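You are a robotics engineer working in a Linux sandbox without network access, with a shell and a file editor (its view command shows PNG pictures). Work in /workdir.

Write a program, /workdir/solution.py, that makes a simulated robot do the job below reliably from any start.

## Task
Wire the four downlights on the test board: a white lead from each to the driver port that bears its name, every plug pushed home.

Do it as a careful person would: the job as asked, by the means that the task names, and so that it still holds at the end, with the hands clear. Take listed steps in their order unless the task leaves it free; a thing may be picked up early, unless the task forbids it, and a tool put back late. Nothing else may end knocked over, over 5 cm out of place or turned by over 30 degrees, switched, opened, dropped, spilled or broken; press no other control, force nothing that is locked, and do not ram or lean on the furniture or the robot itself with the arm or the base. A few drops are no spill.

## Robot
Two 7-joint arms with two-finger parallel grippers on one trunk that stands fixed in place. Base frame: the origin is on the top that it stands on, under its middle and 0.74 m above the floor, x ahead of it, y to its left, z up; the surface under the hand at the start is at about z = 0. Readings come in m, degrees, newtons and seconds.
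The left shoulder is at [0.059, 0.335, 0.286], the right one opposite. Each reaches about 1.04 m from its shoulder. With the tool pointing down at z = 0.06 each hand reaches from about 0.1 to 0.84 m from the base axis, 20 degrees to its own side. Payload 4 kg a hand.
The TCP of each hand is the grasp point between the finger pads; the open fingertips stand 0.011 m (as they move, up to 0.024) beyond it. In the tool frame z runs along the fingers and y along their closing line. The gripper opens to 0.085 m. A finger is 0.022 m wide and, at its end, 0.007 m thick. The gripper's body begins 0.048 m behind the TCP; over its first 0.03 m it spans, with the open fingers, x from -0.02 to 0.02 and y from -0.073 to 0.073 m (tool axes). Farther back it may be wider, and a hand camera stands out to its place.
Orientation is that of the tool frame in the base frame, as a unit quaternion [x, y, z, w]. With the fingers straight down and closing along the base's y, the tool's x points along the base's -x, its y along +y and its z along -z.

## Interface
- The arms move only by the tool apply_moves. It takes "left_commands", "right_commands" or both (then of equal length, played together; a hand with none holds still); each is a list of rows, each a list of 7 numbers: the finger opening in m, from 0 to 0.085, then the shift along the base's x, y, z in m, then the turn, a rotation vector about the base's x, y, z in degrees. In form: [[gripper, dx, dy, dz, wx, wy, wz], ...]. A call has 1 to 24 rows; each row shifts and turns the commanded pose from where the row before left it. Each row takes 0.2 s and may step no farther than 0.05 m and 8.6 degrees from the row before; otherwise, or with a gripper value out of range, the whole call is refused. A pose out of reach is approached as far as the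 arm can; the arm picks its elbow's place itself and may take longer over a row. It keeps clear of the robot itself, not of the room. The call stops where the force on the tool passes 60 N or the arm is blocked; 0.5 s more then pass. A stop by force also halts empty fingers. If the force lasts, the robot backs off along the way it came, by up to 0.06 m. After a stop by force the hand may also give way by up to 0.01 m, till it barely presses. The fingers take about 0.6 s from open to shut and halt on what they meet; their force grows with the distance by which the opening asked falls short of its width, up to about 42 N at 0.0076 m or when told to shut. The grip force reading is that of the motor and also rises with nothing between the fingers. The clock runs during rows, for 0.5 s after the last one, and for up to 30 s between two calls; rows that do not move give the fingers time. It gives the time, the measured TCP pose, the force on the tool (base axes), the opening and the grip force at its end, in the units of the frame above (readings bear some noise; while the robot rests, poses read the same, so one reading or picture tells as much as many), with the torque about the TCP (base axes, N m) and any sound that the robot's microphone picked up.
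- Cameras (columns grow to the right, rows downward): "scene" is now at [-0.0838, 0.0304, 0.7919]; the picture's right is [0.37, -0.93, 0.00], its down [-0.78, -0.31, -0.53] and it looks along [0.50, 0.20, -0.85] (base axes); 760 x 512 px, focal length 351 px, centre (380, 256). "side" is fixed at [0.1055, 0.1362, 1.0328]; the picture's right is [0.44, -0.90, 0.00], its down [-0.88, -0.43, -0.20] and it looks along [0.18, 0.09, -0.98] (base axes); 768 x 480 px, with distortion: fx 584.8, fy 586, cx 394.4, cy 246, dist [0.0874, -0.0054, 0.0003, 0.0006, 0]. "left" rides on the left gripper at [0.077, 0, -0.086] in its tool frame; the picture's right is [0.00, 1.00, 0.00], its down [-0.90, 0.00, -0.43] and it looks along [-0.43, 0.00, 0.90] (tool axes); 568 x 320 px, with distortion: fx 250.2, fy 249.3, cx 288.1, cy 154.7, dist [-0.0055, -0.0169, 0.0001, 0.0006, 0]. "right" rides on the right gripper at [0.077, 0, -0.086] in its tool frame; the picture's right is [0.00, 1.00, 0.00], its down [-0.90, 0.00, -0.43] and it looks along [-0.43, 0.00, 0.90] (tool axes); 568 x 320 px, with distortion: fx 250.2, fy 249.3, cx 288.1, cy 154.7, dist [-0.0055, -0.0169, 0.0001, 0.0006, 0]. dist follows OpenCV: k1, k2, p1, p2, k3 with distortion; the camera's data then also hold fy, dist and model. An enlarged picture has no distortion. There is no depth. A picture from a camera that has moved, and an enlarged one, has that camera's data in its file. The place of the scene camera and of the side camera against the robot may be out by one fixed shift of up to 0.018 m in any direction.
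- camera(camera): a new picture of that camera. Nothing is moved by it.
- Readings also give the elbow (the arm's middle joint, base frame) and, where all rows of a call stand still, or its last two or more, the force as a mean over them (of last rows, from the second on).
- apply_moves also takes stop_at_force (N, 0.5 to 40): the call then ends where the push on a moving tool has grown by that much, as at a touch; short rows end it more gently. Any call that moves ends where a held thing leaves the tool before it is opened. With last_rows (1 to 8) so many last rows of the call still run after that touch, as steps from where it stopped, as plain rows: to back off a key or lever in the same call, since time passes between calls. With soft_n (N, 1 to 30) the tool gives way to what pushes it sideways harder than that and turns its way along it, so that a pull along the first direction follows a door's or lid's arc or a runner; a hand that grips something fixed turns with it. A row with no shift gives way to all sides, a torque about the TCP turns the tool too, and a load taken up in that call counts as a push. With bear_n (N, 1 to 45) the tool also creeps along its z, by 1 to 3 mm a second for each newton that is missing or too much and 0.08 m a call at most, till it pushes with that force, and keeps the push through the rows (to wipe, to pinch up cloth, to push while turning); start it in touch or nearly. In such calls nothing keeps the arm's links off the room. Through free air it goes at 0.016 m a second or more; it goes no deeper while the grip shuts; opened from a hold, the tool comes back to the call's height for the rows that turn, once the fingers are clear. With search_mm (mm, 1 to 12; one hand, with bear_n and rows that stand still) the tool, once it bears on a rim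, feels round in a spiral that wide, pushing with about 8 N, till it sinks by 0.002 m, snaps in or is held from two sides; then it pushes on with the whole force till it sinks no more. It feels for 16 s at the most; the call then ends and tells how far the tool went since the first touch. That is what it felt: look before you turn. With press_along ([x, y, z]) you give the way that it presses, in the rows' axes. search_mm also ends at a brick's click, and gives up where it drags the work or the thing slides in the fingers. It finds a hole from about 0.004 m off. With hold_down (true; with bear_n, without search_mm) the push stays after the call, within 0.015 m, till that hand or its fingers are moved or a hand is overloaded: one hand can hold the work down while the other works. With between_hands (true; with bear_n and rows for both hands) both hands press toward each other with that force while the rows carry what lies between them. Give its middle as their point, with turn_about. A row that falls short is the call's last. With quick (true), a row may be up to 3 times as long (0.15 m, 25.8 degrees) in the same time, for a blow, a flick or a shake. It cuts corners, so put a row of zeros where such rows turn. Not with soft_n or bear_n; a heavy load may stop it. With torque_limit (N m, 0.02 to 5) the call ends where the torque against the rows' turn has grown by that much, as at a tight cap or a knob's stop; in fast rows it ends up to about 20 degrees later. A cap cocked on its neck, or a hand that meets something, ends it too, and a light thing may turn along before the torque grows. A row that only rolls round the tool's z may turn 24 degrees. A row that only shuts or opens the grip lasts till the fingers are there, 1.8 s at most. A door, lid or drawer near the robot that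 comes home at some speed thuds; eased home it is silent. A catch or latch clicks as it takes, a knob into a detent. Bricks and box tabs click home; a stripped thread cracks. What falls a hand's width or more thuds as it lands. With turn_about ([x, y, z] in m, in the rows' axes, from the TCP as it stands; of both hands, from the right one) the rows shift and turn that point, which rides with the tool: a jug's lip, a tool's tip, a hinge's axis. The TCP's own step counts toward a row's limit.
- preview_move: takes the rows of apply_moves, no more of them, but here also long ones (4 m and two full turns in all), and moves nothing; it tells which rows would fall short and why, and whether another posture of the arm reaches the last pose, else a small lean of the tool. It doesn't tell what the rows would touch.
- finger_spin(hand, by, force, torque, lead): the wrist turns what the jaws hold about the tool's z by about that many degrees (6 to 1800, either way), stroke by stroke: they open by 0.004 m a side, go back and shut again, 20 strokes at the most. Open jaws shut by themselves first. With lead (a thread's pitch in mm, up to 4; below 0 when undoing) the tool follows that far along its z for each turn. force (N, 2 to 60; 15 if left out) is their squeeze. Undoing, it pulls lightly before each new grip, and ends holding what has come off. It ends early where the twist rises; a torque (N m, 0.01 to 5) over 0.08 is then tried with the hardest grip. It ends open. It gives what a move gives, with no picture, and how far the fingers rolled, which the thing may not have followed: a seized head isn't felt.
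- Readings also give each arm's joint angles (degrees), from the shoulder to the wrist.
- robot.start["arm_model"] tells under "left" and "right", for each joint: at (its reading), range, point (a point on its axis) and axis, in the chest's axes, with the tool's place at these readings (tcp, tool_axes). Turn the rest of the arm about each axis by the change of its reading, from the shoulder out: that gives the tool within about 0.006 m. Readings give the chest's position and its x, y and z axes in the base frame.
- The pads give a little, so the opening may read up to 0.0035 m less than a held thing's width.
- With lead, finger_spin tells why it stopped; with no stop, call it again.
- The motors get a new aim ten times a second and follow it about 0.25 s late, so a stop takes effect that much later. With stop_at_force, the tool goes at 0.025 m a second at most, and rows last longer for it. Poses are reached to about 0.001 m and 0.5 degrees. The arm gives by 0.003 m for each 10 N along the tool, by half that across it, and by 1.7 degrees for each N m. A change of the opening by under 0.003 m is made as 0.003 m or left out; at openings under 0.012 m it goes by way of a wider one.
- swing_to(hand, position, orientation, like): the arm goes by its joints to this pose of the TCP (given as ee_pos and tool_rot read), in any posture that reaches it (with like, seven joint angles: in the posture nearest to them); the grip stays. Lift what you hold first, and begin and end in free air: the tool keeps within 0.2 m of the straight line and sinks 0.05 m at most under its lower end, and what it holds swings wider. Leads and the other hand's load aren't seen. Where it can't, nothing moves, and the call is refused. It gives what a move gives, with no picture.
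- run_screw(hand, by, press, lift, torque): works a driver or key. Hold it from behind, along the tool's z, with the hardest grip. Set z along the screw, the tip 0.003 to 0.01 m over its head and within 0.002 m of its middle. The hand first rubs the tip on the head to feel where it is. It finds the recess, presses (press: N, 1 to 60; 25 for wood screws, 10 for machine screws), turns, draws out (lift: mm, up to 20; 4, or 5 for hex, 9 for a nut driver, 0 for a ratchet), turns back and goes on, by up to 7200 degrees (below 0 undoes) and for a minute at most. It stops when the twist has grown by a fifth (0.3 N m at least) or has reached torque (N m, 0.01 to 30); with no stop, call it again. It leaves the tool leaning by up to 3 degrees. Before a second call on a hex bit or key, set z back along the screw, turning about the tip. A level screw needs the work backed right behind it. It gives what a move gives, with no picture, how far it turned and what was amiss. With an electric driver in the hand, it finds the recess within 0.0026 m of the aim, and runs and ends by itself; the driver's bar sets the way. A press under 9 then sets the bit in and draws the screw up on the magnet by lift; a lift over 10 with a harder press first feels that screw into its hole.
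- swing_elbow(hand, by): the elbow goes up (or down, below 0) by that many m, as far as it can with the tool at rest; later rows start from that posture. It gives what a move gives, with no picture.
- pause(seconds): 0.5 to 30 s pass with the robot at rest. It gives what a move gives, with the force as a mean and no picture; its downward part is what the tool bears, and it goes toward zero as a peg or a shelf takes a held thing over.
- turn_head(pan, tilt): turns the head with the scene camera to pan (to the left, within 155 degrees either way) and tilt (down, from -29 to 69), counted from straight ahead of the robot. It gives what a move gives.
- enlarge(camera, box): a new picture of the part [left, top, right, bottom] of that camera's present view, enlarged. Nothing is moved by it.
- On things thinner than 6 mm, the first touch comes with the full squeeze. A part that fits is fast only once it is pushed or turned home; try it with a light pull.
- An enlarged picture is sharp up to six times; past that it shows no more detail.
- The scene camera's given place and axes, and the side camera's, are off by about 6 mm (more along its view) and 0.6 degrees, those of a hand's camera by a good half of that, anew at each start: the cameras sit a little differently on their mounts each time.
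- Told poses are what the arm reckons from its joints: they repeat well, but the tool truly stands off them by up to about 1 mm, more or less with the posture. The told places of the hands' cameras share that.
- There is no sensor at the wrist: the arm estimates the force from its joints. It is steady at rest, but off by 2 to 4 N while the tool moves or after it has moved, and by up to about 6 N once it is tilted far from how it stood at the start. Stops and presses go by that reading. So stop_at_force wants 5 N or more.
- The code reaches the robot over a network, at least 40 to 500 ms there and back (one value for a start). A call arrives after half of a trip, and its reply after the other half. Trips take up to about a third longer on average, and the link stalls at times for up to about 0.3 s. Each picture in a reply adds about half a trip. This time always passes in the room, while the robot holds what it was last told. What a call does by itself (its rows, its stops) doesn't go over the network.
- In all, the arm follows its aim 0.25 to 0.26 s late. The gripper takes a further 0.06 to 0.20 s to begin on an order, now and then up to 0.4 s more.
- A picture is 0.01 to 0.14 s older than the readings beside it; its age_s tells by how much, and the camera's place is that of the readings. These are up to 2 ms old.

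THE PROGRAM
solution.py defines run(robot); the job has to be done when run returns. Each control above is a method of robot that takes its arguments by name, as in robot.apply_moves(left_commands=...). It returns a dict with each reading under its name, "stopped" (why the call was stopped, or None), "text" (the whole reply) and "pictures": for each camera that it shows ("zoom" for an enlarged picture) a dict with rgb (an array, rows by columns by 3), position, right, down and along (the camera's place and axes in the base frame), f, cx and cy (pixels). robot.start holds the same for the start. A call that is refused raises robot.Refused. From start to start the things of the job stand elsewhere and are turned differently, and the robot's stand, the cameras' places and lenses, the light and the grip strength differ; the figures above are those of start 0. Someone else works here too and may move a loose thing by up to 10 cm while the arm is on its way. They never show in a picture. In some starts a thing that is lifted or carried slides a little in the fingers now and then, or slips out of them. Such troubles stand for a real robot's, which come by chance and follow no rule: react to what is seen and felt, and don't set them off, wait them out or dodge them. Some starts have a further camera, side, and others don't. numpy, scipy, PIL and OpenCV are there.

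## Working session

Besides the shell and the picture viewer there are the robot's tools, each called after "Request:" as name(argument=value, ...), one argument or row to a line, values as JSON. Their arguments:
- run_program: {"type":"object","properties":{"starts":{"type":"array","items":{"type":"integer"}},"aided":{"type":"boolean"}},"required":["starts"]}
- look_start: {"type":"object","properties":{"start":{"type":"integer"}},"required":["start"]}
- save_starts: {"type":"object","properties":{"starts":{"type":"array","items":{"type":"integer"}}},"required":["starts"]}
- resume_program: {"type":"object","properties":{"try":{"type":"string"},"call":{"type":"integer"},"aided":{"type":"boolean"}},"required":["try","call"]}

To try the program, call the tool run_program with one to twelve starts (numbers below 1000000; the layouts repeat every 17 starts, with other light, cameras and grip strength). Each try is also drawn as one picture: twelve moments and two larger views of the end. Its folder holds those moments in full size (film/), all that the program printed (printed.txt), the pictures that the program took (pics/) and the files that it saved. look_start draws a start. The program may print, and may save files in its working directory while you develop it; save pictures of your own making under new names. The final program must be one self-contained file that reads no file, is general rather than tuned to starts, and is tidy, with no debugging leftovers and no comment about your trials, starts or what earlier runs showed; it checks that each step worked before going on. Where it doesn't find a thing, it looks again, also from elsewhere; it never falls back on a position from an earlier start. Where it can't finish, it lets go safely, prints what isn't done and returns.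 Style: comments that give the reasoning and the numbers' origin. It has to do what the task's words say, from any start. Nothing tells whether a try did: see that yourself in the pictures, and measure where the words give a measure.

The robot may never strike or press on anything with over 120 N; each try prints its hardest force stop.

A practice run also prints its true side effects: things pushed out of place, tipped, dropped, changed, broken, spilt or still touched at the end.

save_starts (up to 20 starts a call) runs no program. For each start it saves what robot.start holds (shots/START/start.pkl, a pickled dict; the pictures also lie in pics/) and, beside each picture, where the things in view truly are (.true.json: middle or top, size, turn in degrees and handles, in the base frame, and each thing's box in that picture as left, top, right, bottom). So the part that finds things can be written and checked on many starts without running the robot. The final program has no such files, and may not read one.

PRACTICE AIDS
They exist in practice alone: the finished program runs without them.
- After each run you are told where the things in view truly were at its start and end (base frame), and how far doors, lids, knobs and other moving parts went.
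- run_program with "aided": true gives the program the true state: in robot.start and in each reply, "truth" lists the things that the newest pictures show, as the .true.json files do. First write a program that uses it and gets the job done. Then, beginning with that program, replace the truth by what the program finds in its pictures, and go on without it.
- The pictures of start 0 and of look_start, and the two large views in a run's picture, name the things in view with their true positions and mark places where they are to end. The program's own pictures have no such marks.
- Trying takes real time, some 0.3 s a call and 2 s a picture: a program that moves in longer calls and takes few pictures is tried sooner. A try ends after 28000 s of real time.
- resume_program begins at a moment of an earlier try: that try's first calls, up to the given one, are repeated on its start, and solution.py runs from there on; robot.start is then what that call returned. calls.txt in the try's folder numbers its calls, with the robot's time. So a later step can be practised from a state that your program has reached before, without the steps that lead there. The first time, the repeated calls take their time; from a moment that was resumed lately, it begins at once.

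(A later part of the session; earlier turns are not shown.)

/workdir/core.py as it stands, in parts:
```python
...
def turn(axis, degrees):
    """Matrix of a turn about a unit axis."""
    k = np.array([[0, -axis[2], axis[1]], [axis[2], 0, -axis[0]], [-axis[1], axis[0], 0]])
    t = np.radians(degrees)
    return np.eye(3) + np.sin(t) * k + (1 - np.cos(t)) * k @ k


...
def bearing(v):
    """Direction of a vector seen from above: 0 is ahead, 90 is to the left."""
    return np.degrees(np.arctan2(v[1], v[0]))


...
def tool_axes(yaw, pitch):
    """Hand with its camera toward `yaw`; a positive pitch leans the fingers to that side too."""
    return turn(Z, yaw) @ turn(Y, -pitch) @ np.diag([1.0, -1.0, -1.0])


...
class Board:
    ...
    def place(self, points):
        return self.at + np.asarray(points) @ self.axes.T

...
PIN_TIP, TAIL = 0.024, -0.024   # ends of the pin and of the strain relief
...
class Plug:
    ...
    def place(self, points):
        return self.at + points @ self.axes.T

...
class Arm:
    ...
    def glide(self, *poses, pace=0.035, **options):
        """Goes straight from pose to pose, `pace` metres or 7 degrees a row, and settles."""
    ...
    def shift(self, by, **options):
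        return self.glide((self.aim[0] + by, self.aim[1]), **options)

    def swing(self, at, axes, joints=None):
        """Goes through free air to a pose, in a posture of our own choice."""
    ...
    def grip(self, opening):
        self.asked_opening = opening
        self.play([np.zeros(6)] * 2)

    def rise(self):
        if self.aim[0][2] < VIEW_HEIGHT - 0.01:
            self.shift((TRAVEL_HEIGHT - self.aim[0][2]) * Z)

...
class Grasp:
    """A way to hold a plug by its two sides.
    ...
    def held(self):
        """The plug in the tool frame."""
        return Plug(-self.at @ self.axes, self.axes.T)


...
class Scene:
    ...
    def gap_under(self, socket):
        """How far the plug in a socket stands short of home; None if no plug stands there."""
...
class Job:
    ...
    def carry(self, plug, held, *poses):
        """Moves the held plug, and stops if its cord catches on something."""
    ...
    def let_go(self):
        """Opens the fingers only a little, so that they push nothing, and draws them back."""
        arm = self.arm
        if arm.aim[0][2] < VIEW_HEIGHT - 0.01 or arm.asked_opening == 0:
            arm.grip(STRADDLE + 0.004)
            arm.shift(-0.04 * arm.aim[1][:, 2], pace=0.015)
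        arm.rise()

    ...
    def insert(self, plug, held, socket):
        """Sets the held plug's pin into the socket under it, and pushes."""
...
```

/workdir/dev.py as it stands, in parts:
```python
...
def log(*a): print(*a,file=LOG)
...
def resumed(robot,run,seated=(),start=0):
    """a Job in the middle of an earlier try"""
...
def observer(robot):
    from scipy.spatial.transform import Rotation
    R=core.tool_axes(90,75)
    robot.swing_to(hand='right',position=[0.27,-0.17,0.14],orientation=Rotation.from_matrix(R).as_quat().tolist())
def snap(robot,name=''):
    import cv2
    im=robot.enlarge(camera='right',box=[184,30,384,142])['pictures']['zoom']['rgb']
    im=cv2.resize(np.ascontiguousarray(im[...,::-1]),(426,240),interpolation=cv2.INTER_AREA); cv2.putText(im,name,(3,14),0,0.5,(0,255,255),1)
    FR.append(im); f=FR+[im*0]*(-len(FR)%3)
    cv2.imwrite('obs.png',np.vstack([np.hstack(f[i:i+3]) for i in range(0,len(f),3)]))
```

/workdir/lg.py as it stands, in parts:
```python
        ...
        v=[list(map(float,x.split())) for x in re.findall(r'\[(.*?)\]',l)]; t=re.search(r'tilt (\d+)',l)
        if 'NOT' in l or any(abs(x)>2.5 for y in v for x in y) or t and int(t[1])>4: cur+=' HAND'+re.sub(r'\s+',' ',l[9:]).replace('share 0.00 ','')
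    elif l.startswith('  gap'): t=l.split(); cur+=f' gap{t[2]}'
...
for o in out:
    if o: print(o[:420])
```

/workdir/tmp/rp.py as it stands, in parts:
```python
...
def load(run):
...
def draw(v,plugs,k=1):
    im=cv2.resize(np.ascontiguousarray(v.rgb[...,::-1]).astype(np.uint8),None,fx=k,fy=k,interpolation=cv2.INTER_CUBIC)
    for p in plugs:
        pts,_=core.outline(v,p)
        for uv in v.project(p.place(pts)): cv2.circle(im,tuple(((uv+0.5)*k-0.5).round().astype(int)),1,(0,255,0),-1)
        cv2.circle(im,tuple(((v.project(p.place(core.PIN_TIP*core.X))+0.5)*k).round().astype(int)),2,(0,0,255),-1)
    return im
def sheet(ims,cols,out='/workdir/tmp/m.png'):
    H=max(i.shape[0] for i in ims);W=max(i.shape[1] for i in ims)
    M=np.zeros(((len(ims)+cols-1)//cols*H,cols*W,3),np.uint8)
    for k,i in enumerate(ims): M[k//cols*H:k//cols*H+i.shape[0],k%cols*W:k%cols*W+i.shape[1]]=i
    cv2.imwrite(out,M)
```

View /workdir/runs/012_start41/obs.png

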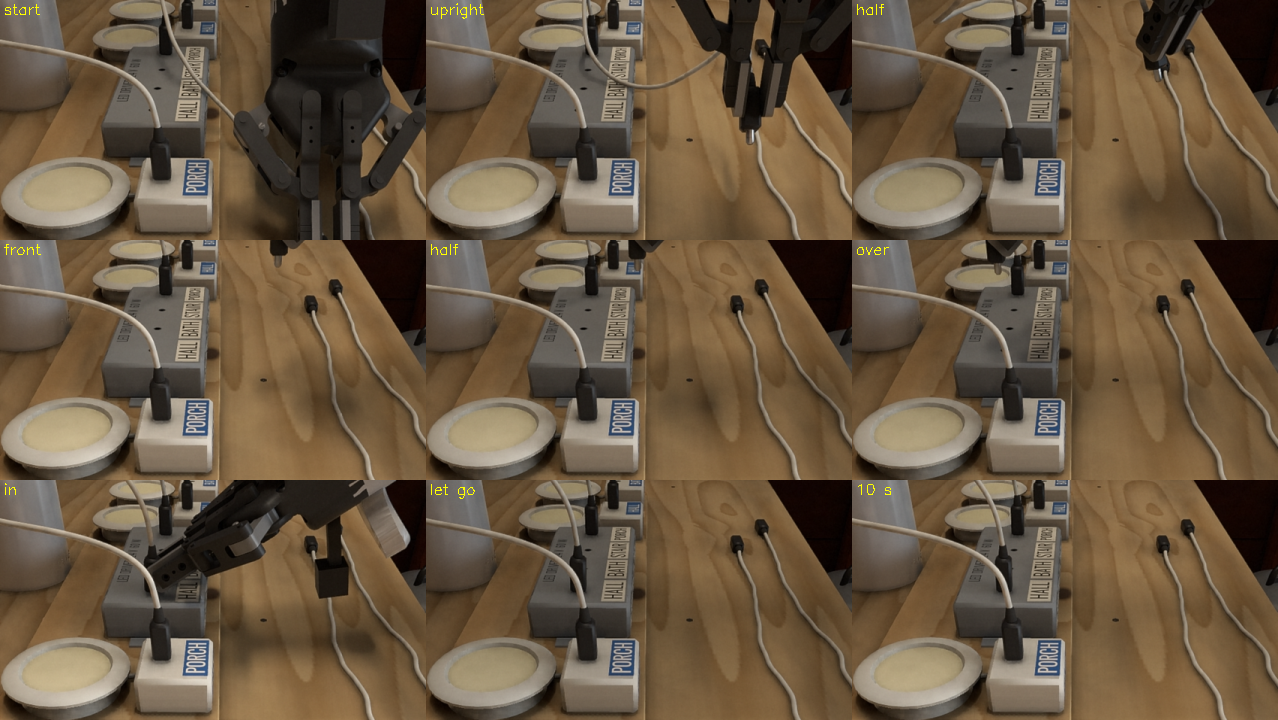

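```bash
cd /workdir; sed -i 's/position=\[0.27,-0.17,0.14\]/position=[0.27,-0.17,0.17]/; s/R=core.tool_axes(90,75)/R=core.tool_axes(90,88)/; s/box=\[184,30,384,142\]/box=[134,0,434,169]/' dev.py
cat > tmp/exp_arch.py <<'E'
import sys
sys.path.insert(0,'/workdir')
import dev,core,numpy as np
from core import *
def body(robot):
    job=dev.resumed(robot,RUN,[],int(RUN.split('start')[1])); arm,scene=job.arm,job.scene; board=scene.board
    arm.asked_opening=0
    dev.observer(robot)
    grasp=Grasp(45); held=grasp.held(); start,start_axes=arm.aim
    plug=Plug(start+start_axes@held.at,start_axes@held.axes); socket=SOCKET
    axes = tool_axes(board.yaw, grasp.tilt - 90)
    at = board.sockets[socket] - axes @ held.place(PIN_TIP * X)
    front = np.append((at + 0.10 * board.axes[:, 0])[:2], H)
    lean=turn(Y,PHI)
    upright = (np.append((0.6 * start + 0.4 * front)[:2], 0.11), lean@tool_axes(bearing(plug.pin), -45))
    job.carry(plug,held,(start + 0.03 * Z, start_axes), upright); dev.snap(robot,'upright')
    job.carry(plug,held,(front,lean@axes)); dev.snap(robot,'front')
    job.carry(plug,held,(at+0.045*Z,turn(Y,PHI/2)@axes)); dev.snap(robot,'over')
    job.carry(plug,held,(at+0.012*Z,axes))
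    job.insert(plug,held,socket); dev.snap(robot,'in')
    job.let_go(); dev.snap(robot,'let go')
    scene.gap_under(socket); dev.snap(robot,'10 s')
def run(robot): dev.run(robot,body)
E
(cat tmp/exp_arch.py; echo "RUN,SOCKET,PHI,H='011_start41',4,20,0.12") > solution.py
```

```text
(no output)
```

Request:
resume_program(
  try="011_start41",
  call=281,
  aided=true,
)

```text
start 41: the program ran to its end; ended at 508 s after 24 calls; force stops 0; side effects: light lead3 is still touched; picture: runs/013_start41/film.png
truly, at the start (base frame, m): light lead middle [0.425, 0.212, 0.003]; lead plug middle [0.433, -0.044, 0.007], turned 43.0 degrees; lead plug middle [0.417, 0.468, 0.007], turned 78.0 degrees; light lead middle [0.378, 0.151, 0.003]; lead plug middle [0.379, -0.105, 0.007], turned 22.0 degrees; lead plug middle [0.378, 0.407, 0.007], turned 150.0 degrees; light lead middle [0.305, 0.353, 0.003]; lead plug middle [0.328, 0.099, 0.007], turned 61.0 degrees; lead plug middle [0.279, 0.607, 0.007], turned 150.0 degrees; light lead middle [0.302, 0.293, 0.003]; lead plug middle [0.315, 0.038, 0.007], turned 24.0 degrees; lead plug middle [0.3, 0.548, 0.007], turned -122.0 degrees
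truly, at the end (base frame, m): light lead middle [0.425, 0.212, 0.003]; lead plug middle [0.433, -0.044, 0.007], turned 43.0 degrees; lead plug middle [0.417, 0.468, 0.007], turned 78.0 degrees; light lead middle [0.378, 0.151, 0.003]; lead plug middle [0.379, -0.105, 0.007], turned 22.0 degrees; lead plug middle [0.378, 0.407, 0.007], turned 150.0 degrees; light lead middle [0.161, 0.289, 0.144]; lead plug middle [0.214, 0.191, 0.059], turned 180.0 degrees; lead plug middle [0.23, 0.43, 0.055], turned 0.0 degrees; light lead middle [0.145, 0.215, 0.121]; lead plug middle [0.23, 0.09, 0.054], turned -178.0 degrees; lead plug middle [0.214, 0.329, 0.059], turned 1.0 degrees; drain trap middle [0.305, -0.405, 0.029], turned 0.0 degrees
```

View /workdir/runs/013_start41/obs.png

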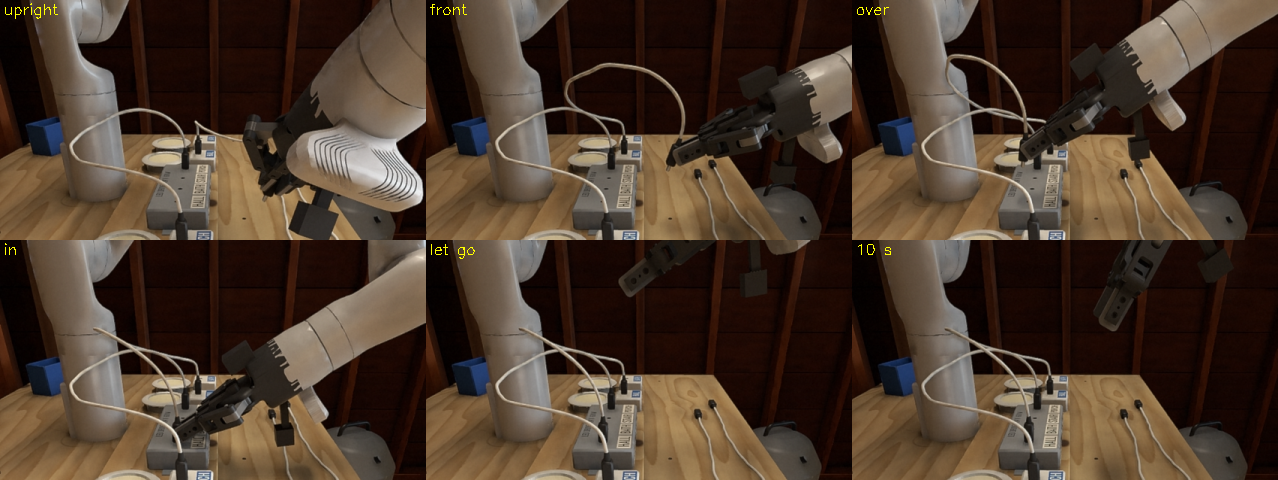

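```bash
cd /workdir; python - <<'E'
s=open('lg.py').read()
s=s.replace("if 'NOT' in l or any(abs(x)>2.5 for y in v for x in y) or t and int(t[1])>4:","if 'NOT' in l or abs(v[0][0])>5.5 or any(abs(x)>2.5 for y in v[1:] for x in y) or t and 6<int(t[1])<80:")
s=s.replace("if o: print(o[:420])","""if o and (len(sys.argv)>2 or any(k in o for k in('FAILED','{','ONLY',' x','P[]','HAND'))):
        key=re.sub(r'[-0-9.]+','',o)
        if key!=last or 'FAILED' not in o: print(o[:520])
        last=key""")
open('lg.py','w').write(s)
E
for k in 38 39 41 42 44 45 46 47 48; do echo == $k; python lg.py 011_start$k; done
```

```text
== 38
 mv (0.298,-0.029 h-96) (0.344,-0.080 h-90) @106 t0 c1 LEAN IN (0.344,-0.081 h-90) 1 @120 HAND [-0.1 -0. 0.2] true-est [1.8 0.4 1.1] tilt 9 @ 123 {125 went: [0.0017, 0.0027, -0.0018] z 0.0743} HAND [-0.2 0.3 0.3] true-est [ 1.4 -0.3 1.3] tilt 11 @ 126 gap5.1 snap gap-0.3 |S16 *[0]0.341,0.435 h88
 mv (0.341,0.435 h88) (0.334,0.430 h90) @169 t-40 c1 u0.005 {176 stopped in row 3: the held thing left the tool z 0.0518} <FAILED carry the plug slipped out of the fingers @ 176> |S17 *[0]0.347,0.441 h85
 mv (0.383,0.440 h83) (0.334,0.430 h90) @285 t-40 c1 f0.008 LEAN {296 stopped in row 7: FORCE z 0.0353} <FAILED lean_over the hand was stopped as it leant over @ 296> |S21 *[?]0.353,0.416 h89
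 mv (0.317,0.386 h82) (0.334,0.360 h90) @581 t0 c1 LEAN HAND [ 6.5 -0.5 -0.6] true-est [ 0. -0.9 0.7] tilt 90 @ 593 IN (0.334,0.367 h90) 6 @595 snap gap-0.9 |S0 gap0.3 gap0.7 gap-0.3 gap-1.4 gap-0.3 gap0.2 gap-0.8 gap-0.6 <real 1272 calls 641>
== 39
 mv (0.389,0.463 h66) (0.393,0.461 h90) @162 t0 c1 LEAN HAND [-2.1 -0.4 -0. ] true-est [ 1.4 9.8 -0.5] tilt 90 @ 174 IN (0.393,0.459 h90) 7 @176 HAND [11. -0.7 -0.9] true-est [-0.6 1.1 -0.1] tilt 1 @ 179 snap HAND [-12.2 0.2 -0. ] true-est [0.5 0.9 2.1] tilt 0 @ 182 gap-0.5 |S12
 mv (0.326,0.479 h82) (0.323,0.431 h90) @243 t-20 c1 LEAN HAND [ 7.4 -0.1 -0.2] true-est [ 0.5 -0. 0.7] tilt 90 @ 255 IN (0.323,0.438 h90) 2 @257 {262 went: [0.0034, 0.0019, -0.0042] z 0.0737} gap4.7 snap gap-0.8 |S16 *[1]0.351,0.007 h-75
 mv (0.351,0.007 h-75) (0.372,0.051 h-90) @306 t40 c1 l-8 u0.005 <FAILED close_at the fingers shut to 0.0000, not to the plug's width @ 312> |S17
 mv (0.342,0.004 h-81) (0.362,0.051 h-90) @340 <FAILED move_plug there is no room to take the plug @ 340> |S16
 mv (0.342,0.004 h-81) (0.362,0.051 h-90) @364 t40 c1 l-8 f-0.008 u0.005 {369 stopped in row 5: FORCE z 0.0369} <FAILED close_at the fingers came down on something @ 369> |S17
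 mv (0.342,0.004 h-81) (0.362,0.051 h-90) @397 t20 c1 l-8 u0.005 {402 stopped in row 5: FORCE z 0.0376} <FAILED close_at the fingers came down on something @ 402> |S17
 mv (0.342,0.003 h-81) (0.362,0.051 h-90) @430 t40 c1 l-16 {439 stopped in row 4: FORCE z 0.0367} LEAN HAND [0. 0. 0.] NOT SEEN true-est [ 10.9 -32.5 -0.2] tilt 90 @ 442 <FAILED close_at the fingers shut to 0.0027, not to the plug's width @ 444> |S17 *[1]0.361,0.009 h-81
 mv (0.361,0.009 h-81) (0.362,0.051 h-90) @472 t0 c1 f0.008 LEAN HAND [0. 0. 0.] NOT SEEN true-est [ 4.9 -26.4 -0.2] tilt 90 @ 484 <FAILED close_at the fingers shut to 0.0027, not to the plug's width @ 486> |S17 *[1]0.363,0.017 h-80
 PICK IN (0.342,-0.058 h-88) 0 @677 {682 went: [-0.0013, 0.0001, -0.0026] z 0.0742} snap gap-0.7 |S16 *[2]0.341,0.400 h80
== 41
 PICK IN (0.325,-0.036 h-89) 1 @112 {117 went: [0.0003, 0.0013, -0.0026] z 0.0745} snap gap-0.2 |S16
 mv (0.392,0.357 h68) (0.403,0.325 h90) @384 t0 c1 u0.005 LEAN HAND [ 2. -1.7 0.2] true-est [-0.1 8.7 0. ] tilt 90 @ 396 IN (0.403,0.327 h90) 6 @398 HAND [10.3 -0.2 -0.3] true-est [0.4 0.1 0.3] tilt 1 @ 401 snap gap-0.0 |S12
== 42
 mv (0.376,0.577 h72) (0.394,0.548 h90) @154 t0 c1 LEAN HAND [-6.5 -1.1 -0.2] true-est [-0.4 14.5 0.1] tilt 90 @ 166 IN (0.394,0.541 h90) 2 @168 HAND [ 1.5 -1.6 0. ] true-est [ -0.9 -1.4 -13.2] tilt 13 @ 171 {172 stopped in row 3: FORCE z 0.0936} {173 went: [0.0015, 0.0036, -0.0311]  z 0.0623} gapNone <FAILED secure the plug doesn't stand in its socket @ 180> x |S32 *[0]0.206,0.647,0.011 h103
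 mv (0.206,0.647,0.011 h103 p-27) (0.394,0.548 h90) @216 t0 c1 LEAN HAND [-2.4 -1.3 -0.2] true-est [-1.1 9.4 0.4] tilt 90 @ 228 IN (0.394,0.546 h90) 2 @230 HAND [ 8.3 -0.7 -0.2] true-est [-0.7 0. -3. ] tilt 1 @ 233 {235 went: [0.0036, 0.0004, -0.0256]  z 0.0627} HAND [-13.1 -0.5 -0.2] true-est [-1.6 0.6 4.2] tilt 6 @ 236 gap3.1 snap gap-1.8 |S12
 PICK IN (0.436,0.584 h91) 3 @427 snap HAND [-0.3 0.5 -0.4] true-est [-1. -0.1 3.6] tilt 4 @ 433 gap-1.1 |S16 *[3]0.409,0.181 h-60
 mv (0.409,0.180 h-60) (0.414,0.188 h-90) @461 t-20 c1 LEAN HAND [-4. -0. -0.2] true-est [-0.2 -8.8 1.3] tilt 90 @ 473 IN (0.414,0.193 h-90) 5 @475 HAND [ 9.2 -0.5 -0.3] true-est [-0.8 0.4 1. ] tilt 0 @ 478 {480 went: [0.0041, 0.0013, -0.005] z 0.0851} HAND [-2.5 -0.4 -0.2] true-est [-0.9 1.1 0.1] tilt 8 @ 481 gap4.4 gap1.3 |S12
== 44
 mv (0.348,0.059 h-89) (0.373,0.018 h-90) @102 t-20 c1 l-8 LEAN HAND [ 1.8 -0.2 0.5] true-est [-0.5 1.7 2.6] tilt 81 @ 114 IN (0.373,0.016 h-90) 4 @116 HAND [-0.1 -0. 0.3] true-est [ 2. -0.2 1.5] tilt 8 @ 119 {121 went: [0.0048, 0.0004, -0.0141]  z 0.0665} HAND [-8.4 0. -0.6] true-est [ 0.2 -0. 1.6] tilt 12 @ 122 gap4.8 snap gap-1.1 |S16 *[0]0.379,0.535 h87
 mv (0.379,0.535 h87) (0.383,0.548 h90) @161 t-20 c1 l8 LEAN IN (0.383,0.550 h90) 2 @175 HAND [-4.8 0.2 0.1] true-est [-0.9 -0.4 -3.3] tilt 4 @ 178 snap gap-0.9 |S12
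== 45
 mv (0.315,0.406 h80) (0.333,0.396 h90) @114 t0 c1 l16 LEAN HAND [-6.6 -0.4 -0.1] true-est [0.8 9.6 0.3] tilt 90 @ 126 IN (0.333,0.389 h90) 7 @128 HAND [12.3 -0.8 -0.6] true-est [0.3 0.6 1.2] tilt 2 @ 131 snap HAND [-15.6 0. -0. ] true-est [0.3 0.7 0.1] tilt 0 @ 134 gap-0.9 |S20 *[0]0.356,-0.065 h-78
 PICK IN (0.356,-0.065 h-78) 1 @172 snap HAND [ 3.8 0.3 -0.2] true-est [0.5 0.7 5. ] tilt 4 @ 178 gap0.1 |S12
 mv (0.312,0.512 h88) (0.353,0.506 h90) @235 t-20 c1 LEAN IN (0.353,0.508 h90) 2 @249 {254 went: [0.0017, 0.0022, -0.0034] z 0.0738} snap gap-0.6 |S16 *[1]0.341,0.026 h-77
TUG mv (0.282,0.416 h96) (0.343,0.476 h90) @327 <FAILED move_plug there is no room to take the plug @ 327> |S12
 mv (0.289,0.361 h97) (0.333,0.356 h90) @456 t0 c1 l16 LEAN HAND [ 6.7 -0.8 -0.3] true-est [-0.2 -1.3 0.5] tilt 90 @ 468 IN (0.333,0.363 h90) 6 @470 snap gap-0.2 |S12
== 46
 x x x x x x x x x x x x x x |S121 ONLY 7/8 *[?]0.318,-0.084 h-92 *[?]0.371,-0.038 h-78 *[?]0.415,0.150 h-88 *[?]0.373,0.425 h84 *[?]0.292,0.464 h99 *[?]0.313,0.655 h92 *[?]0.398,0.662 h92
TUG mv (0.292,0.464 h99) (0.362,0.535 h90) @149 t-20 c1 x x x x x x x x x x x x x x x x x x |S117 *[?]0.358,0.029 h-84 *[?]0.235,0.180,0.052 h-128 P[(0, 0.506)]
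 mv (0.354,0.032 h-72) (0.362,0.055 h-90) @367 t0 c1 LEAN HAND [10.6 0.5 0.1] true-est [0.4 0.5 0.8] tilt 90 @ 379 IN (0.362,0.044 h-90) 4 @381 snap gap-0.9 |S12
 mv (0.377,0.619 h68) (0.382,0.605 h90) @609 t0 c1 LEAN HAND [ 1.8 -1.1 -0.1] true-est [ 3.1 14. -0. ] tilt 90 @ 621 <FAILED close_at the fingers shut to 0.0053, not to the plug's width @ 623> |S17 *[3]0.391,0.626 h77
 mv (0.351,0.094 h-77) (0.352,0.095 h-90) @691 t0 c1 LEAN HAND [-7.8 0.2 0. ] true-est [ 1.5 -8.7 -0. ] tilt 90 @ 703 IN (0.352,0.103 h-90) 0 @705 HAND [10.6 -0.1 -0.4] true-est [-0.5 -0.2 1. ] tilt 1 @ 708 snap HAND [-11.6 0.3 -0. ] true-est [-0.6 0.1 2.8] tilt 0 @ 711 gap-0.3 |S16 *[2]0.283,0.386 h87
 mv (0.283,0.386 h88) (0.332,0.355 h90) @739 t0 c1 l16 {748 stopped in row 4: FORCE z 0.0345} LEAN {750 stopped in row 2: FORCE z 0.037} <FAILED lean_over the hand was stopped as it leant over @ 750> |S17
 mv (0.326,0.364 h63) (0.332,0.355 h90) @774 t0 c1 LEAN HAND [-5.5 -0. -0. ] true-est [1.7 8.9 2. ] tilt 95 @ 786 IN (0.332,0.350 h90) 6 @788 HAND [10.6 -0.8 -0.6] true-est [-1. 0.5 0.2] tilt 2 @ 791 snap HAND [-12.3 0. -0.2] true-est [-0.4 0.7 1.7] tilt 0 @ 794 gap-1.0 |S0 gap-0.5 gap0.3 gap-0.5 gap-0.9 gap0.0 gap-0.1 gap-0.5 gap-0.5 <real 2291 calls 834>
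== 47
 mv (0.367,0.554 h62) (0.382,0.551 h90) @166 t0 c1 LEAN HAND [-4.8 -0.8 0.1] true-est [ 0.8 10.2 -0.6] tilt 89 @ 178 IN (0.382,0.547 h90) 2 @180 HAND [ 7.1 -0.4 0.1] true-est [-1.1 0.5 -3.2] tilt 1 @ 183 snap HAND [-10.9 0.3 -0.1] true-est [-1.2 0.1 -0. ] tilt 0 @ 186 gap-0.2 |S20 *[?]0.357,0.529 h59
 PICK IN (0.330,-0.029 h-90) 1 @257 {262 went: [0.0, 0.001, -0.0032] z 0.0744} snap gap-0.8 |S12
 mv (0.330,0.477 h72) (0.342,0.471 h90) @287 t0 c1 LEAN HAND [-6.7 -1.5 -0.1] true-est [0.5 8.8 1.3] tilt 90 @ 299 IN (0.342,0.465 h90) 7 @301 HAND [ 9.8 -0.2 -0.2] true-est [0.1 0.7 0.2] tilt 1 @ 304 snap HAND [-13.5 0. -0.1] true-est [-0.1 0.3 -0. ] tilt 0 @ 307 gap-1.1 |S12
 mv (0.406,0.171 h-64) (0.422,0.192 h-90) @404 t-20 c1 LEAN HAND [-4.7 0.5 -0.2] true-est [ 0.7 -9.6 0.4] tilt 90 @ 416 IN (0.422,0.197 h-90) 5 @418 HAND [11.6 0.1 -0.4] true-est [-0.5 0.4 0.9] tilt 1 @ 421 snap HAND [0. 0. 0.] NOT SEEN true-est [ 2.4 0.1 15.1] tilt 0 @ 424 gap-0.2 |S12
== 48
 PICK IN (0.366,0.033 h-81) 4 @156 snap HAND [-5.8 -0.2 0.1] true-est [0.8 0.3 0.9] tilt 2 @ 162 gap-0.6 |S16
 mv (0.283,0.492 h90) (0.343,0.471 h90) @263 t0 c1 l16 LEAN HAND [-4.9 -1.2 -0.1] true-est [-0.7 9.5 -0.6] tilt 90 @ 275 IN (0.343,0.467 h90) 7 @277 HAND [10.9 -0.5 -0.5] true-est [1. 0.1 0.8] tilt 0 @ 280 {282 went: [0.0045, -0.0009, -0.0247]  z 0.0667} HAND [-12.7 0.1 -0.2] true-est [-0.9 0.3 4. ] tilt 5 @ 283 gap1.8 snap gap1.8 |S12
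 PICK IN (0.332,-0.025 h-97) 0 @357 {362 went: [-0.0001, 0.0008, -0.0035] z 0.0729} snap gap-0.6 |S16 *[2]0.366,0.362 h64
```

```bash
cd /workdir/tmp; cat > hd.py <<'E'
"""dataset of in-hand pictures"""
from rp import *
import glob,os
def data():
    if os.path.exists('/workdir/tmp/hd.pkl'): return pickle.load(open('/workdir/tmp/hd.pkl','rb'))
    out=[]
    for d in sorted(glob.glob('/workdir/runs/011_*')):
        L=open(d+'/log.txt').read().split('\n'); V,b=load(d.split('/')[-1])
        for l in L:
            if l.startswith('  in_hand'):
                v=V[int(l.split('@')[1])]; v.rgb=v.rgb.astype(np.uint8); out.append((d[-2:],v))
    pickle.dump(out,open('/workdir/tmp/hd.pkl','wb')); return out
E
cat > t9.py <<'E'
from hd import *
D={(s,v.n):v for s,v in data()}; print(len(D))
sheet([cv2.resize(draw(D[k],[]),(426,240),interpolation=cv2.INTER_AREA) for k in (('39',174),('39',179),('39',182),('42',166),('42',171),('44',114),('44',119),('47',424),('41',118))],3)
E
python t9.py
```

```text
216
```

View /workdir/tmp/m.png

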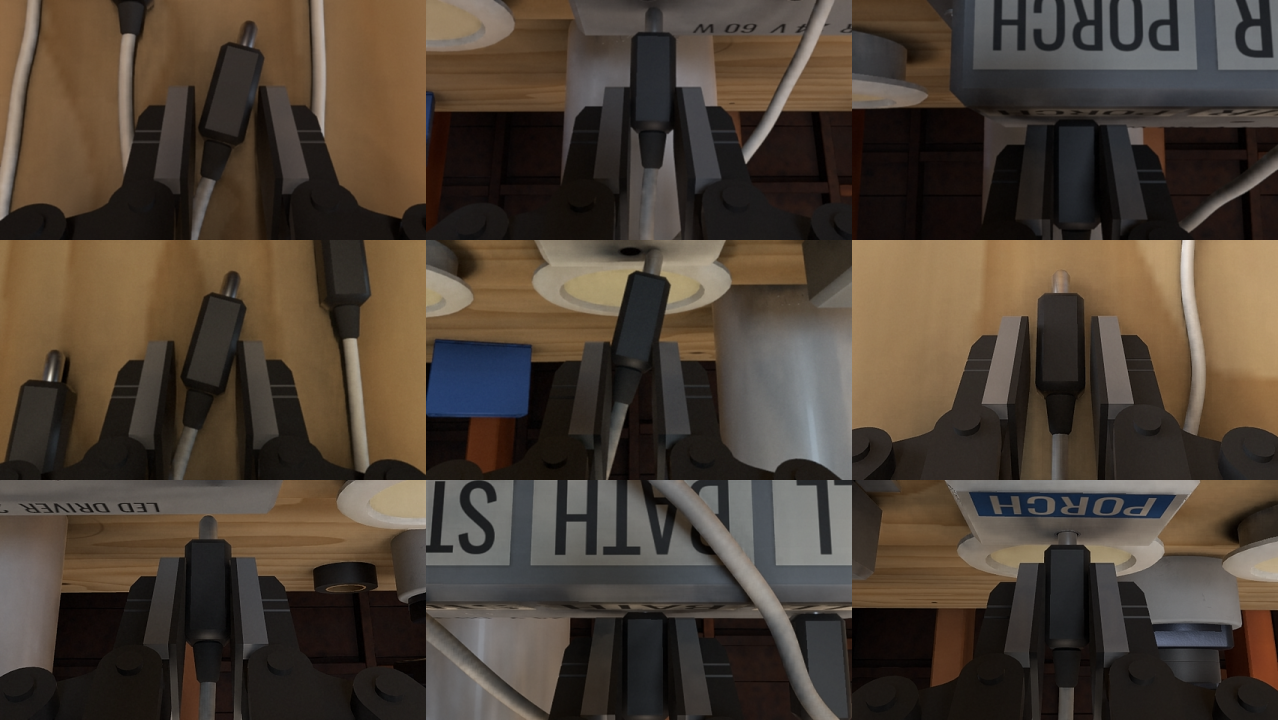

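```bash
cd /workdir; grep -v '^      #' runs/011_start48/log.txt | grep -E 'gap|! # (29|30|5[0-9][0-9])' | tail -16 | cut -c1-130; grep -E 'bear_n' runs/011_start48/log.txt | sed -n 7,11p | cut -c1-250; grep -v '^      #' runs/011_start40/log.txt | grep inspect | sed -n '22,34p' | cut -c1-150;  cd tmp; cat > t9.py <<'E'
from rp import *
ims=[]
def add(run,*ns):
    V,b=load(run)
    for n in ns:
        v=V[max(k for k in V if k<=n)]; im=cv2.resize(draw(v,[]),(426,240),interpolation=cv2.INTER_AREA); cv2.putText(im,f'{run[-2:]} {v.n}',(3,14),0,0.5,(0,255,255),1); ims.append(im)
add('011_start39',306,340,368); add('011_start49',154,159,176); add('011_start43',532,558); add('011_start40',350)
sheet(ims,3)
E
python t9.py
```

```text
  gap 7 1.8 true-est [ 1.  -0.6  2.7] tilt 4 @ 291
    ! # 295 heard: snap z 0.0685
  gap 7 1.8 true-est [ 2.  -0.6  1.7] tilt 5 @ 302
  gap 0 -0.6 true-est [ 0.1 -0.6  0.5] tilt 2 @ 371
  gap 6 -0.4 true-est [ 0.9 -0.6  0.7] tilt 2 @ 411
  gap 3 -0.6 true-est [ 1.5 -0.6  0.5] tilt 4 @ 447
  gap 5 -0.2 true-est [ 0.8 -0.6  0.7] tilt 2 @ 495
  gap 0 -0.7 true-est [-0.9 -0.6  0.5] tilt 1 @ 499
  gap 1 -0.4 true-est [-0.6 -0.6  0.5] tilt 0 @ 503
  gap 2 0.3 true-est [ 0.2 -0.6  0.5] tilt 1 @ 507
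  gap 3 -0.4 true-est [ 1.5 -0.6  0.5] tilt 2 @ 511
  gap 4 -0.8 true-est [-0.4 -0.6  0.7] tilt 0 @ 515
  gap 5 -0.1 true-est [ 0.8 -0.6  0.7] tilt 2 @ 519
  gap 6 -0.4 true-est [ 0.9 -0.6  0.7] tilt 2 @ 523
  gap 7 2.0 true-est [ 1.  -1.6  2.7] tilt 4 @ 527
  gap 7 1.8 true-est [ 1.  -0.6  2.7] tilt 4 @ 538
      # 282 449.0 apply 5 {'bear_n': 45, 'press_along': [0, 0, -1], 'search_mm': 5} [0.2375, 0.3295, 0.0667] F [-3.0, -0.9, 2.0] o 0.0127 q [0, 52, 0, 110, 0, 73, 0] the left tool went since the first touch: [0.0045, -0.0009, -0.0247] stopped in row 
      # 284 450.7 apply 5 {'bear_n': 45, 'press_along': [0, 0, -1]} [0.238, 0.3295, 0.0662] F [0.4, -1.2, 45.3] o 0.0127 q [-1, 53, 0, 109, 0, 74, 0]
      # 295 468.3 apply 5 {'bear_n': 45, 'press_along': [0, 0, -1]} [0.2318, 0.3295, 0.0685] F [0.7, -4.5, 34.7] o 0.0132 q [0, 45, 0, 117, 0, 64, 0] heard: snap
      # 362 590.4 apply 5 {'bear_n': 45, 'press_along': [0, 0, -1], 'search_mm': 5} [0.2496, -0.0281, 0.0729] F [-9.7, -5.8, 6.5] o 0.0132 q [51, 56, 18, 86, -40, 86, -15] the left tool went since the first touch: [-0.0001, 0.0008, -0.0035]
      # 364 592.1 apply 5 {'bear_n': 45, 'press_along': [0, 0, -1]} [0.252, -0.0289, 0.0638] F [-9.7, -1.5, 37.2] o 0.0132 q [51, 57, 18, 85, -40, 86, -15] heard: snap
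    inspect [0.355 0.456 0.008] -> (0.3536 0.4564 0.0058 h82 p-0.9 r-0) 0.93 true-est [0.4 0.6 1.2] tilt 90 @ 310
    inspect [ 0.416 -0.038  0.005] -> (0.4155 -0.0393 0.0076 h-97 p-4.4 r-0) 0.99 true-est [0.5 0.3 0.4] tilt 86 @ 314
    inspect [0.417 0.083 0.01 ] -> (0.4104 0.0818 0.0070 h-86 p1.6 r3) 0.77 true-est [-0.4  0.2 -0. ] tilt 90 & (0.4216 0.0839 0.0040 h-89 p7.9 r24) 0
    inspect [0.354 0.456 0.006] -> (0.3537 0.4566 0.0059 h82 p-0.6 r-0) 0.90 true-est [0.3 0.4 1.1] tilt 90 @ 322
    inspect [ 0.416 -0.039  0.008] -> None @ 351
    inspect [0.41  0.082 0.007] -> None @ 355
    inspect [0.422 0.084 0.004] -> None @ 359
    inspect [0.266 0.325 0.054] -> None @ 375
    inspect [ 0.416 -0.039  0.008] -> None @ 379
    inspect [0.41  0.082 0.007] -> None @ 383
    inspect [0.422 0.084 0.004] -> (0.3938 0.0886 0.0061 h-82 p0.4 r-1) 0.79 true-est [0.2 0.4 0.9] tilt 90 @ 387
    inspect [0.363 0.599 0.007] -> None @ 403
    inspect [0.4   0.595 0.008] -> None @ 407
```

View /workdir/tmp/m.png

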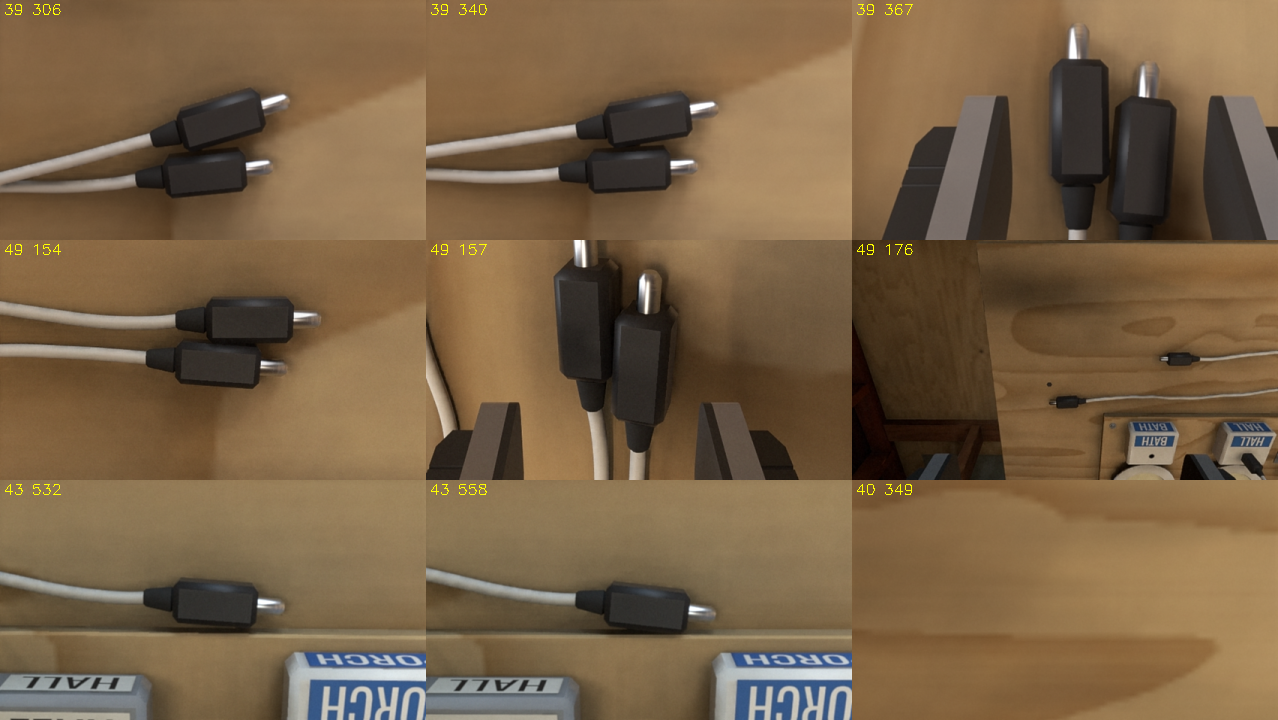

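```bash
cd /workdir; grep -E '^      # (29[2-7]|52[89]|53[0-3]) ' runs/011_start48/log.txt | cut -c1-170; cd tmp; cat > t9.py <<'E'
from rp import *
ims=[]
def add(run,*ns):
    V,b=load(run)
    for n in ns:
        v=V[max(k for k in V if k<=n)]; im=cv2.resize(draw(v,[]),(426,240),interpolation=cv2.INTER_AREA); cv2.putText(im,f'{run[-2:]} {v.n}',(3,14),0,0.5,(0,255,255),1); ims.append(im)
add('011_start48',280,536,538); add('011_start40',357,359,387)
sheet(ims,3)
E
python t9.py
```

```text
      # 292 462.6 apply 7  [0.267, 0.3298, 0.1111] F [-2.1, 0.5, -2.0] o 0.0248 q [0, 40, 0, 111, 0, 74, 0]
      # 293 465.4 apply 7 {'stop_at_force': 12} [0.2313, 0.33, 0.0759] F [-2.7, 0.2, -2.4] o 0.0248 q [0, 43, 0, 118, 0, 64, 0]
      # 294 466.7 apply 2  [0.2313, 0.3298, 0.0761] F [-3.0, -1.3, -0.6] o 0.0132 q [0, 43, 0, 118, 0, 64, 0]
      # 295 468.3 apply 5 {'bear_n': 45, 'press_along': [0, 0, -1]} [0.2318, 0.3295, 0.0685] F [0.7, -4.5, 34.7] o 0.0132 q [0, 45, 0, 117, 0, 64, 0] heard: snap
      # 296 469.9 apply 2  [0.2319, 0.3295, 0.0685] F [-1.2, -1.1, -0.3] o 0.0248 q [0, 45, 0, 117, 0, 63, 0]
      # 297 471.2 apply 4  [0.2605, 0.3296, 0.0851] F [-2.9, -0.4, -1.2] o 0.0248 q [0, 44, 0, 112, 0, 69, 0]
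      # 528 845.3 apply 7  [0.2664, 0.3325, 0.1123] F [-1.2, 0.8, 0.1] o 0.0253 q [-1, 40, 0, 110, 0, 74, 0]
      # 529 848.1 apply 6 {'stop_at_force': 12} [0.2316, 0.3328, 0.0772] F [-0.5, 0.6, -0.4] o 0.0253 q [-1, 43, 0, 118, 1, 64, 0]
      # 530 849.6 apply 2  [0.232, 0.3308, 0.077] F [-1.6, -5.1, -2.4] o 0.0132 q [-1, 43, 0, 118, 0, 64, 0]
      # 531 851.2 apply 5 {'bear_n': 45, 'press_along': [0, 0, -1]} [0.2325, 0.3302, 0.0702] F [3.5, -6.4, 35.7] o 0.0127 q [-1, 45, -1, 117, 0, 64, 0]
      # 532 853.5 apply 2  [0.2326, 0.3297, 0.0713] F [-2.4, -0.4, -0.2] o 0.0248 q [-1, 45, -1, 117, 0, 64, 0]
      # 533 854.8 apply 4  [0.2601, 0.3326, 0.0864] F [-3.8, -0.2, -2.7] o 0.0248 q [-1, 43, 0, 112, 0, 69, 0]
```

View /workdir/tmp/m.png

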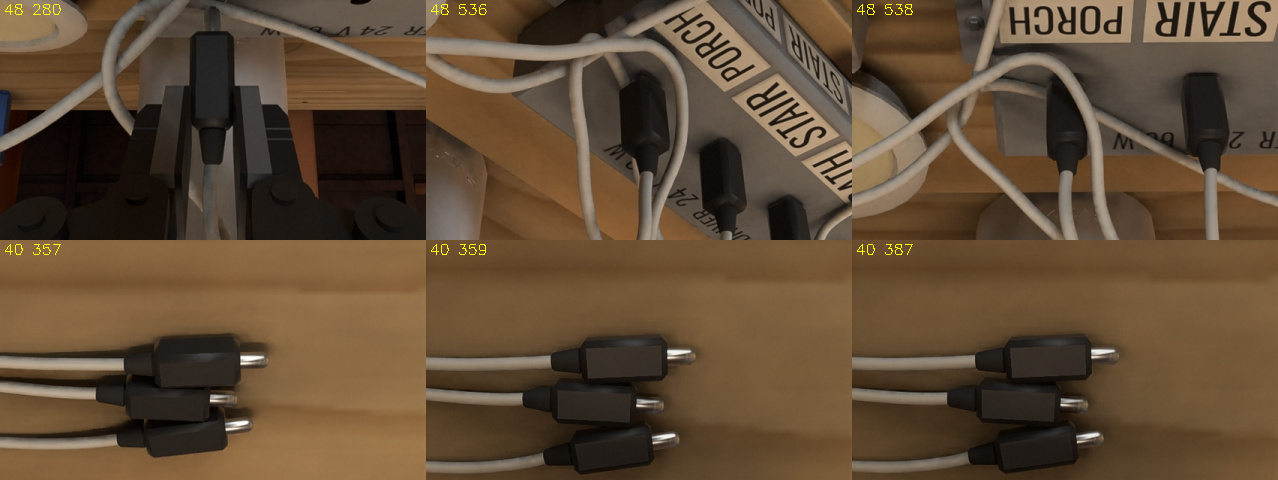

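```bash
cd /workdir; cat > solution.py <<'E'
import sys
sys.path.insert(0,'/workdir')
import dev,core,numpy as np
from core import *
def body(robot):
    job=dev.resumed(robot,'011_start41',[],41); arm,scene=job.arm,job.scene; board=scene.board
    arm.asked_opening=0
    dev.observer(robot)
    grasp=Grasp(45); held=grasp.held(); start,start_axes=arm.aim
    plug=Plug(start+start_axes@held.at,start_axes@held.axes); socket=4
    def pose(tip,yaw,lean=0):
        axes=turn(Y,lean)@tool_axes(yaw,-45); return tip-axes@held.place(PIN_TIP*X),axes
    s=board.sockets[socket]
    job.carry(plug,held,(start + 0.03 * Z, start_axes), pose(np.array([0.33,0.11,0.07]),-90),pose(s+[0.09,0,0.02],-90)); dev.snap(robot,'front no twist')
    job.carry(plug,held,pose(s+[0.04,0,0.04],-75),pose(s+[0.0,0,0.012],-50)); dev.snap(robot,'over -50')
    job.carry(plug,held,pose(s+[0.0,0,0.012],0)); dev.snap(robot,'over 0')
    job.insert(plug,held,socket)
    at,axes=arm.pose
    for k in range(5):
        R=turn(Z,-10*(k+1)); arm.glide((s+R@(at-s),R@axes),torque_limit=0.5); dev.log(arm.reading['left_wrist_torque'],arm.opening)
    job.let_go(); dev.snap(robot,'let go')
    scene.gap_under(socket); dev.snap(robot,'10 s')
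def run(robot): dev.run(robot,body)
E
```

```text
(no output)
```

Request:
resume_program(
  try="011_start41",
  call=281,
  aided=true,
)

```text
start 41: the program ran to its end; ended at 515 s after 28 calls; force stops 0; side effects: light lead3 is still touched; picture: runs/014_start41/film.png
truly, at the start (base frame, m): light lead middle [0.425, 0.212, 0.003]; lead plug middle [0.433, -0.044, 0.007], turned 43.0 degrees; lead plug middle [0.417, 0.468, 0.007], turned 78.0 degrees; light lead middle [0.378, 0.151, 0.003]; lead plug middle [0.379, -0.105, 0.007], turned 22.0 degrees; lead plug middle [0.378, 0.407, 0.007], turned 150.0 degrees; light lead middle [0.305, 0.353, 0.003]; lead plug middle [0.328, 0.099, 0.007], turned 61.0 degrees; lead plug middle [0.279, 0.607, 0.007], turned 150.0 degrees; light lead middle [0.302, 0.293, 0.003]; lead plug middle [0.315, 0.038, 0.007], turned 24.0 degrees; lead plug middle [0.3, 0.548, 0.007], turned -122.0 degrees
truly, at the end (base frame, m): light lead middle [0.425, 0.212, 0.003]; lead plug middle [0.433, -0.044, 0.007], turned 43.0 degrees; lead plug middle [0.417, 0.468, 0.007], turned 78.0 degrees; light lead middle [0.378, 0.151, 0.003]; lead plug middle [0.379, -0.105, 0.007], turned 22.0 degrees; lead plug middle [0.378, 0.407, 0.007], turned 150.0 degrees; light lead middle [0.158, 0.286, 0.132]; lead plug middle [0.213, 0.191, 0.058], turned 133.0 degrees; lead plug middle [0.23, 0.43, 0.055], turned 0.0 degrees; light lead middle [0.141, 0.208, 0.107]; lead plug middle [0.23, 0.089, 0.055], turned -178.0 degrees; lead plug middle [0.213, 0.329, 0.059], turned 1.0 degrees; drain trap middle [0.305, -0.405, 0.029], turned 0.0 degrees
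```

View /workdir/runs/014_start41/obs.png

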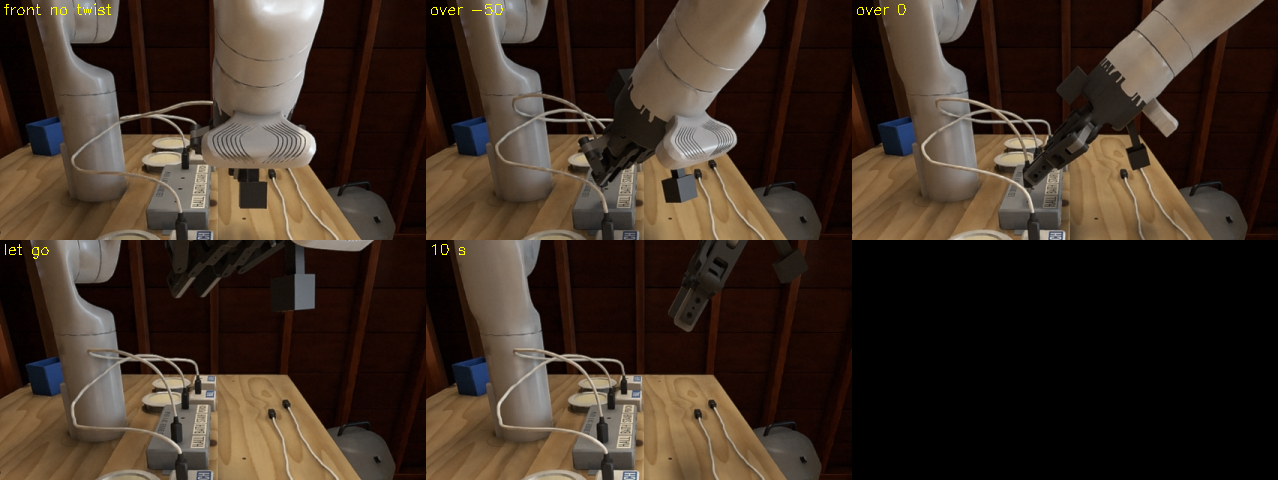

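```bash
cd /workdir; grep -v '^      #' runs/014_start41/log.txt | cut -c1-160
```

```text
  board [0.2134 0.26   0.0002] 0.03445461131645803 {0: 6, 1: 7, 2: 4, 3: 5, 6: 0, 7: 1, 4: 2, 5: 3} [ 0.0007  0.0006  0.0012 -0.0029 -0.0086  0.0008]
  in_hand [-0.  -0.2 -0.2] share 0.00 true-est [0.  0.3 0.8] tilt 1 @ 9
    ! # 11 went: [0.003, -0.0002, -0.0109] heard: snap stopped in row 5: sank z 0.0702
  in_hand [-0.8  0.1 -0.1] share 0.00 true-est [ 0.3 -0.1  0.5] tilt 4 @ 12
[0.22, 0.76, 0.21] 0.0133
[0.51, 0.58, 0.03] 0.0133
[0.76, 0.77, -0.05] 0.0133
[0.66, 0.64, 0.18] 0.0133
[0.77, 0.62, 0.31] 0.0133
  gap 4 -0.5 true-est [-0.4 -0.  -0.5] tilt 0 @ 27
real 114 calls 28
```

```bash
cd /workdir; cat > tmp/exp_comb.py <<'E'
import sys
sys.path.insert(0,'/workdir')
import dev,core,numpy as np
from core import *
def comb(job,socket,robot):
    arm,board=job.arm,job.scene.board
    tail=board.sockets[socket]+0.038*Z
    def pose(angle,r,inward,pitch):
        return tail+turn(Y,angle)@(r*Z)-inward*Y, tool_axes(0,pitch)
    at,axes=pose(-45,0.08,0.02,-15)
    arm.asked_opening=0.085
    arm.swing(np.append(at[:2]+[0.03,0],0.27),axes)
    arm.glide((at,axes),stop_at_force=12); dev.snap(robot,'at')
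    arm.grip(0); dev.log('opening',arm.opening); dev.snap(robot,'shut')
    arm.glide(pose(-10,0.075,0.025,-30),pose(25,0.07,0.03,-45),pose(55,0.075,0.03,-60),stop_at_force=12); dev.snap(robot,'fwd')
    arm.grip(0.04); dev.snap(robot,'open')
    arm.shift(-0.07*arm.aim[1][:,2]); arm.rise(); dev.snap(robot,'away')
    robot.pause(seconds=20); dev.snap(robot,'20 s')
def body(robot):
    job=dev.resumed(robot,RUN,[],int(RUN.split('start')[1])); arm,scene=job.arm,job.scene; board=scene.board
    dev.observer(robot)
    comb(job,2,robot)
def run(robot): dev.run(robot,body)
E
(cat tmp/exp_comb.py; echo "RUN='011_start41'") > solution.py
```

```text
(no output)
```

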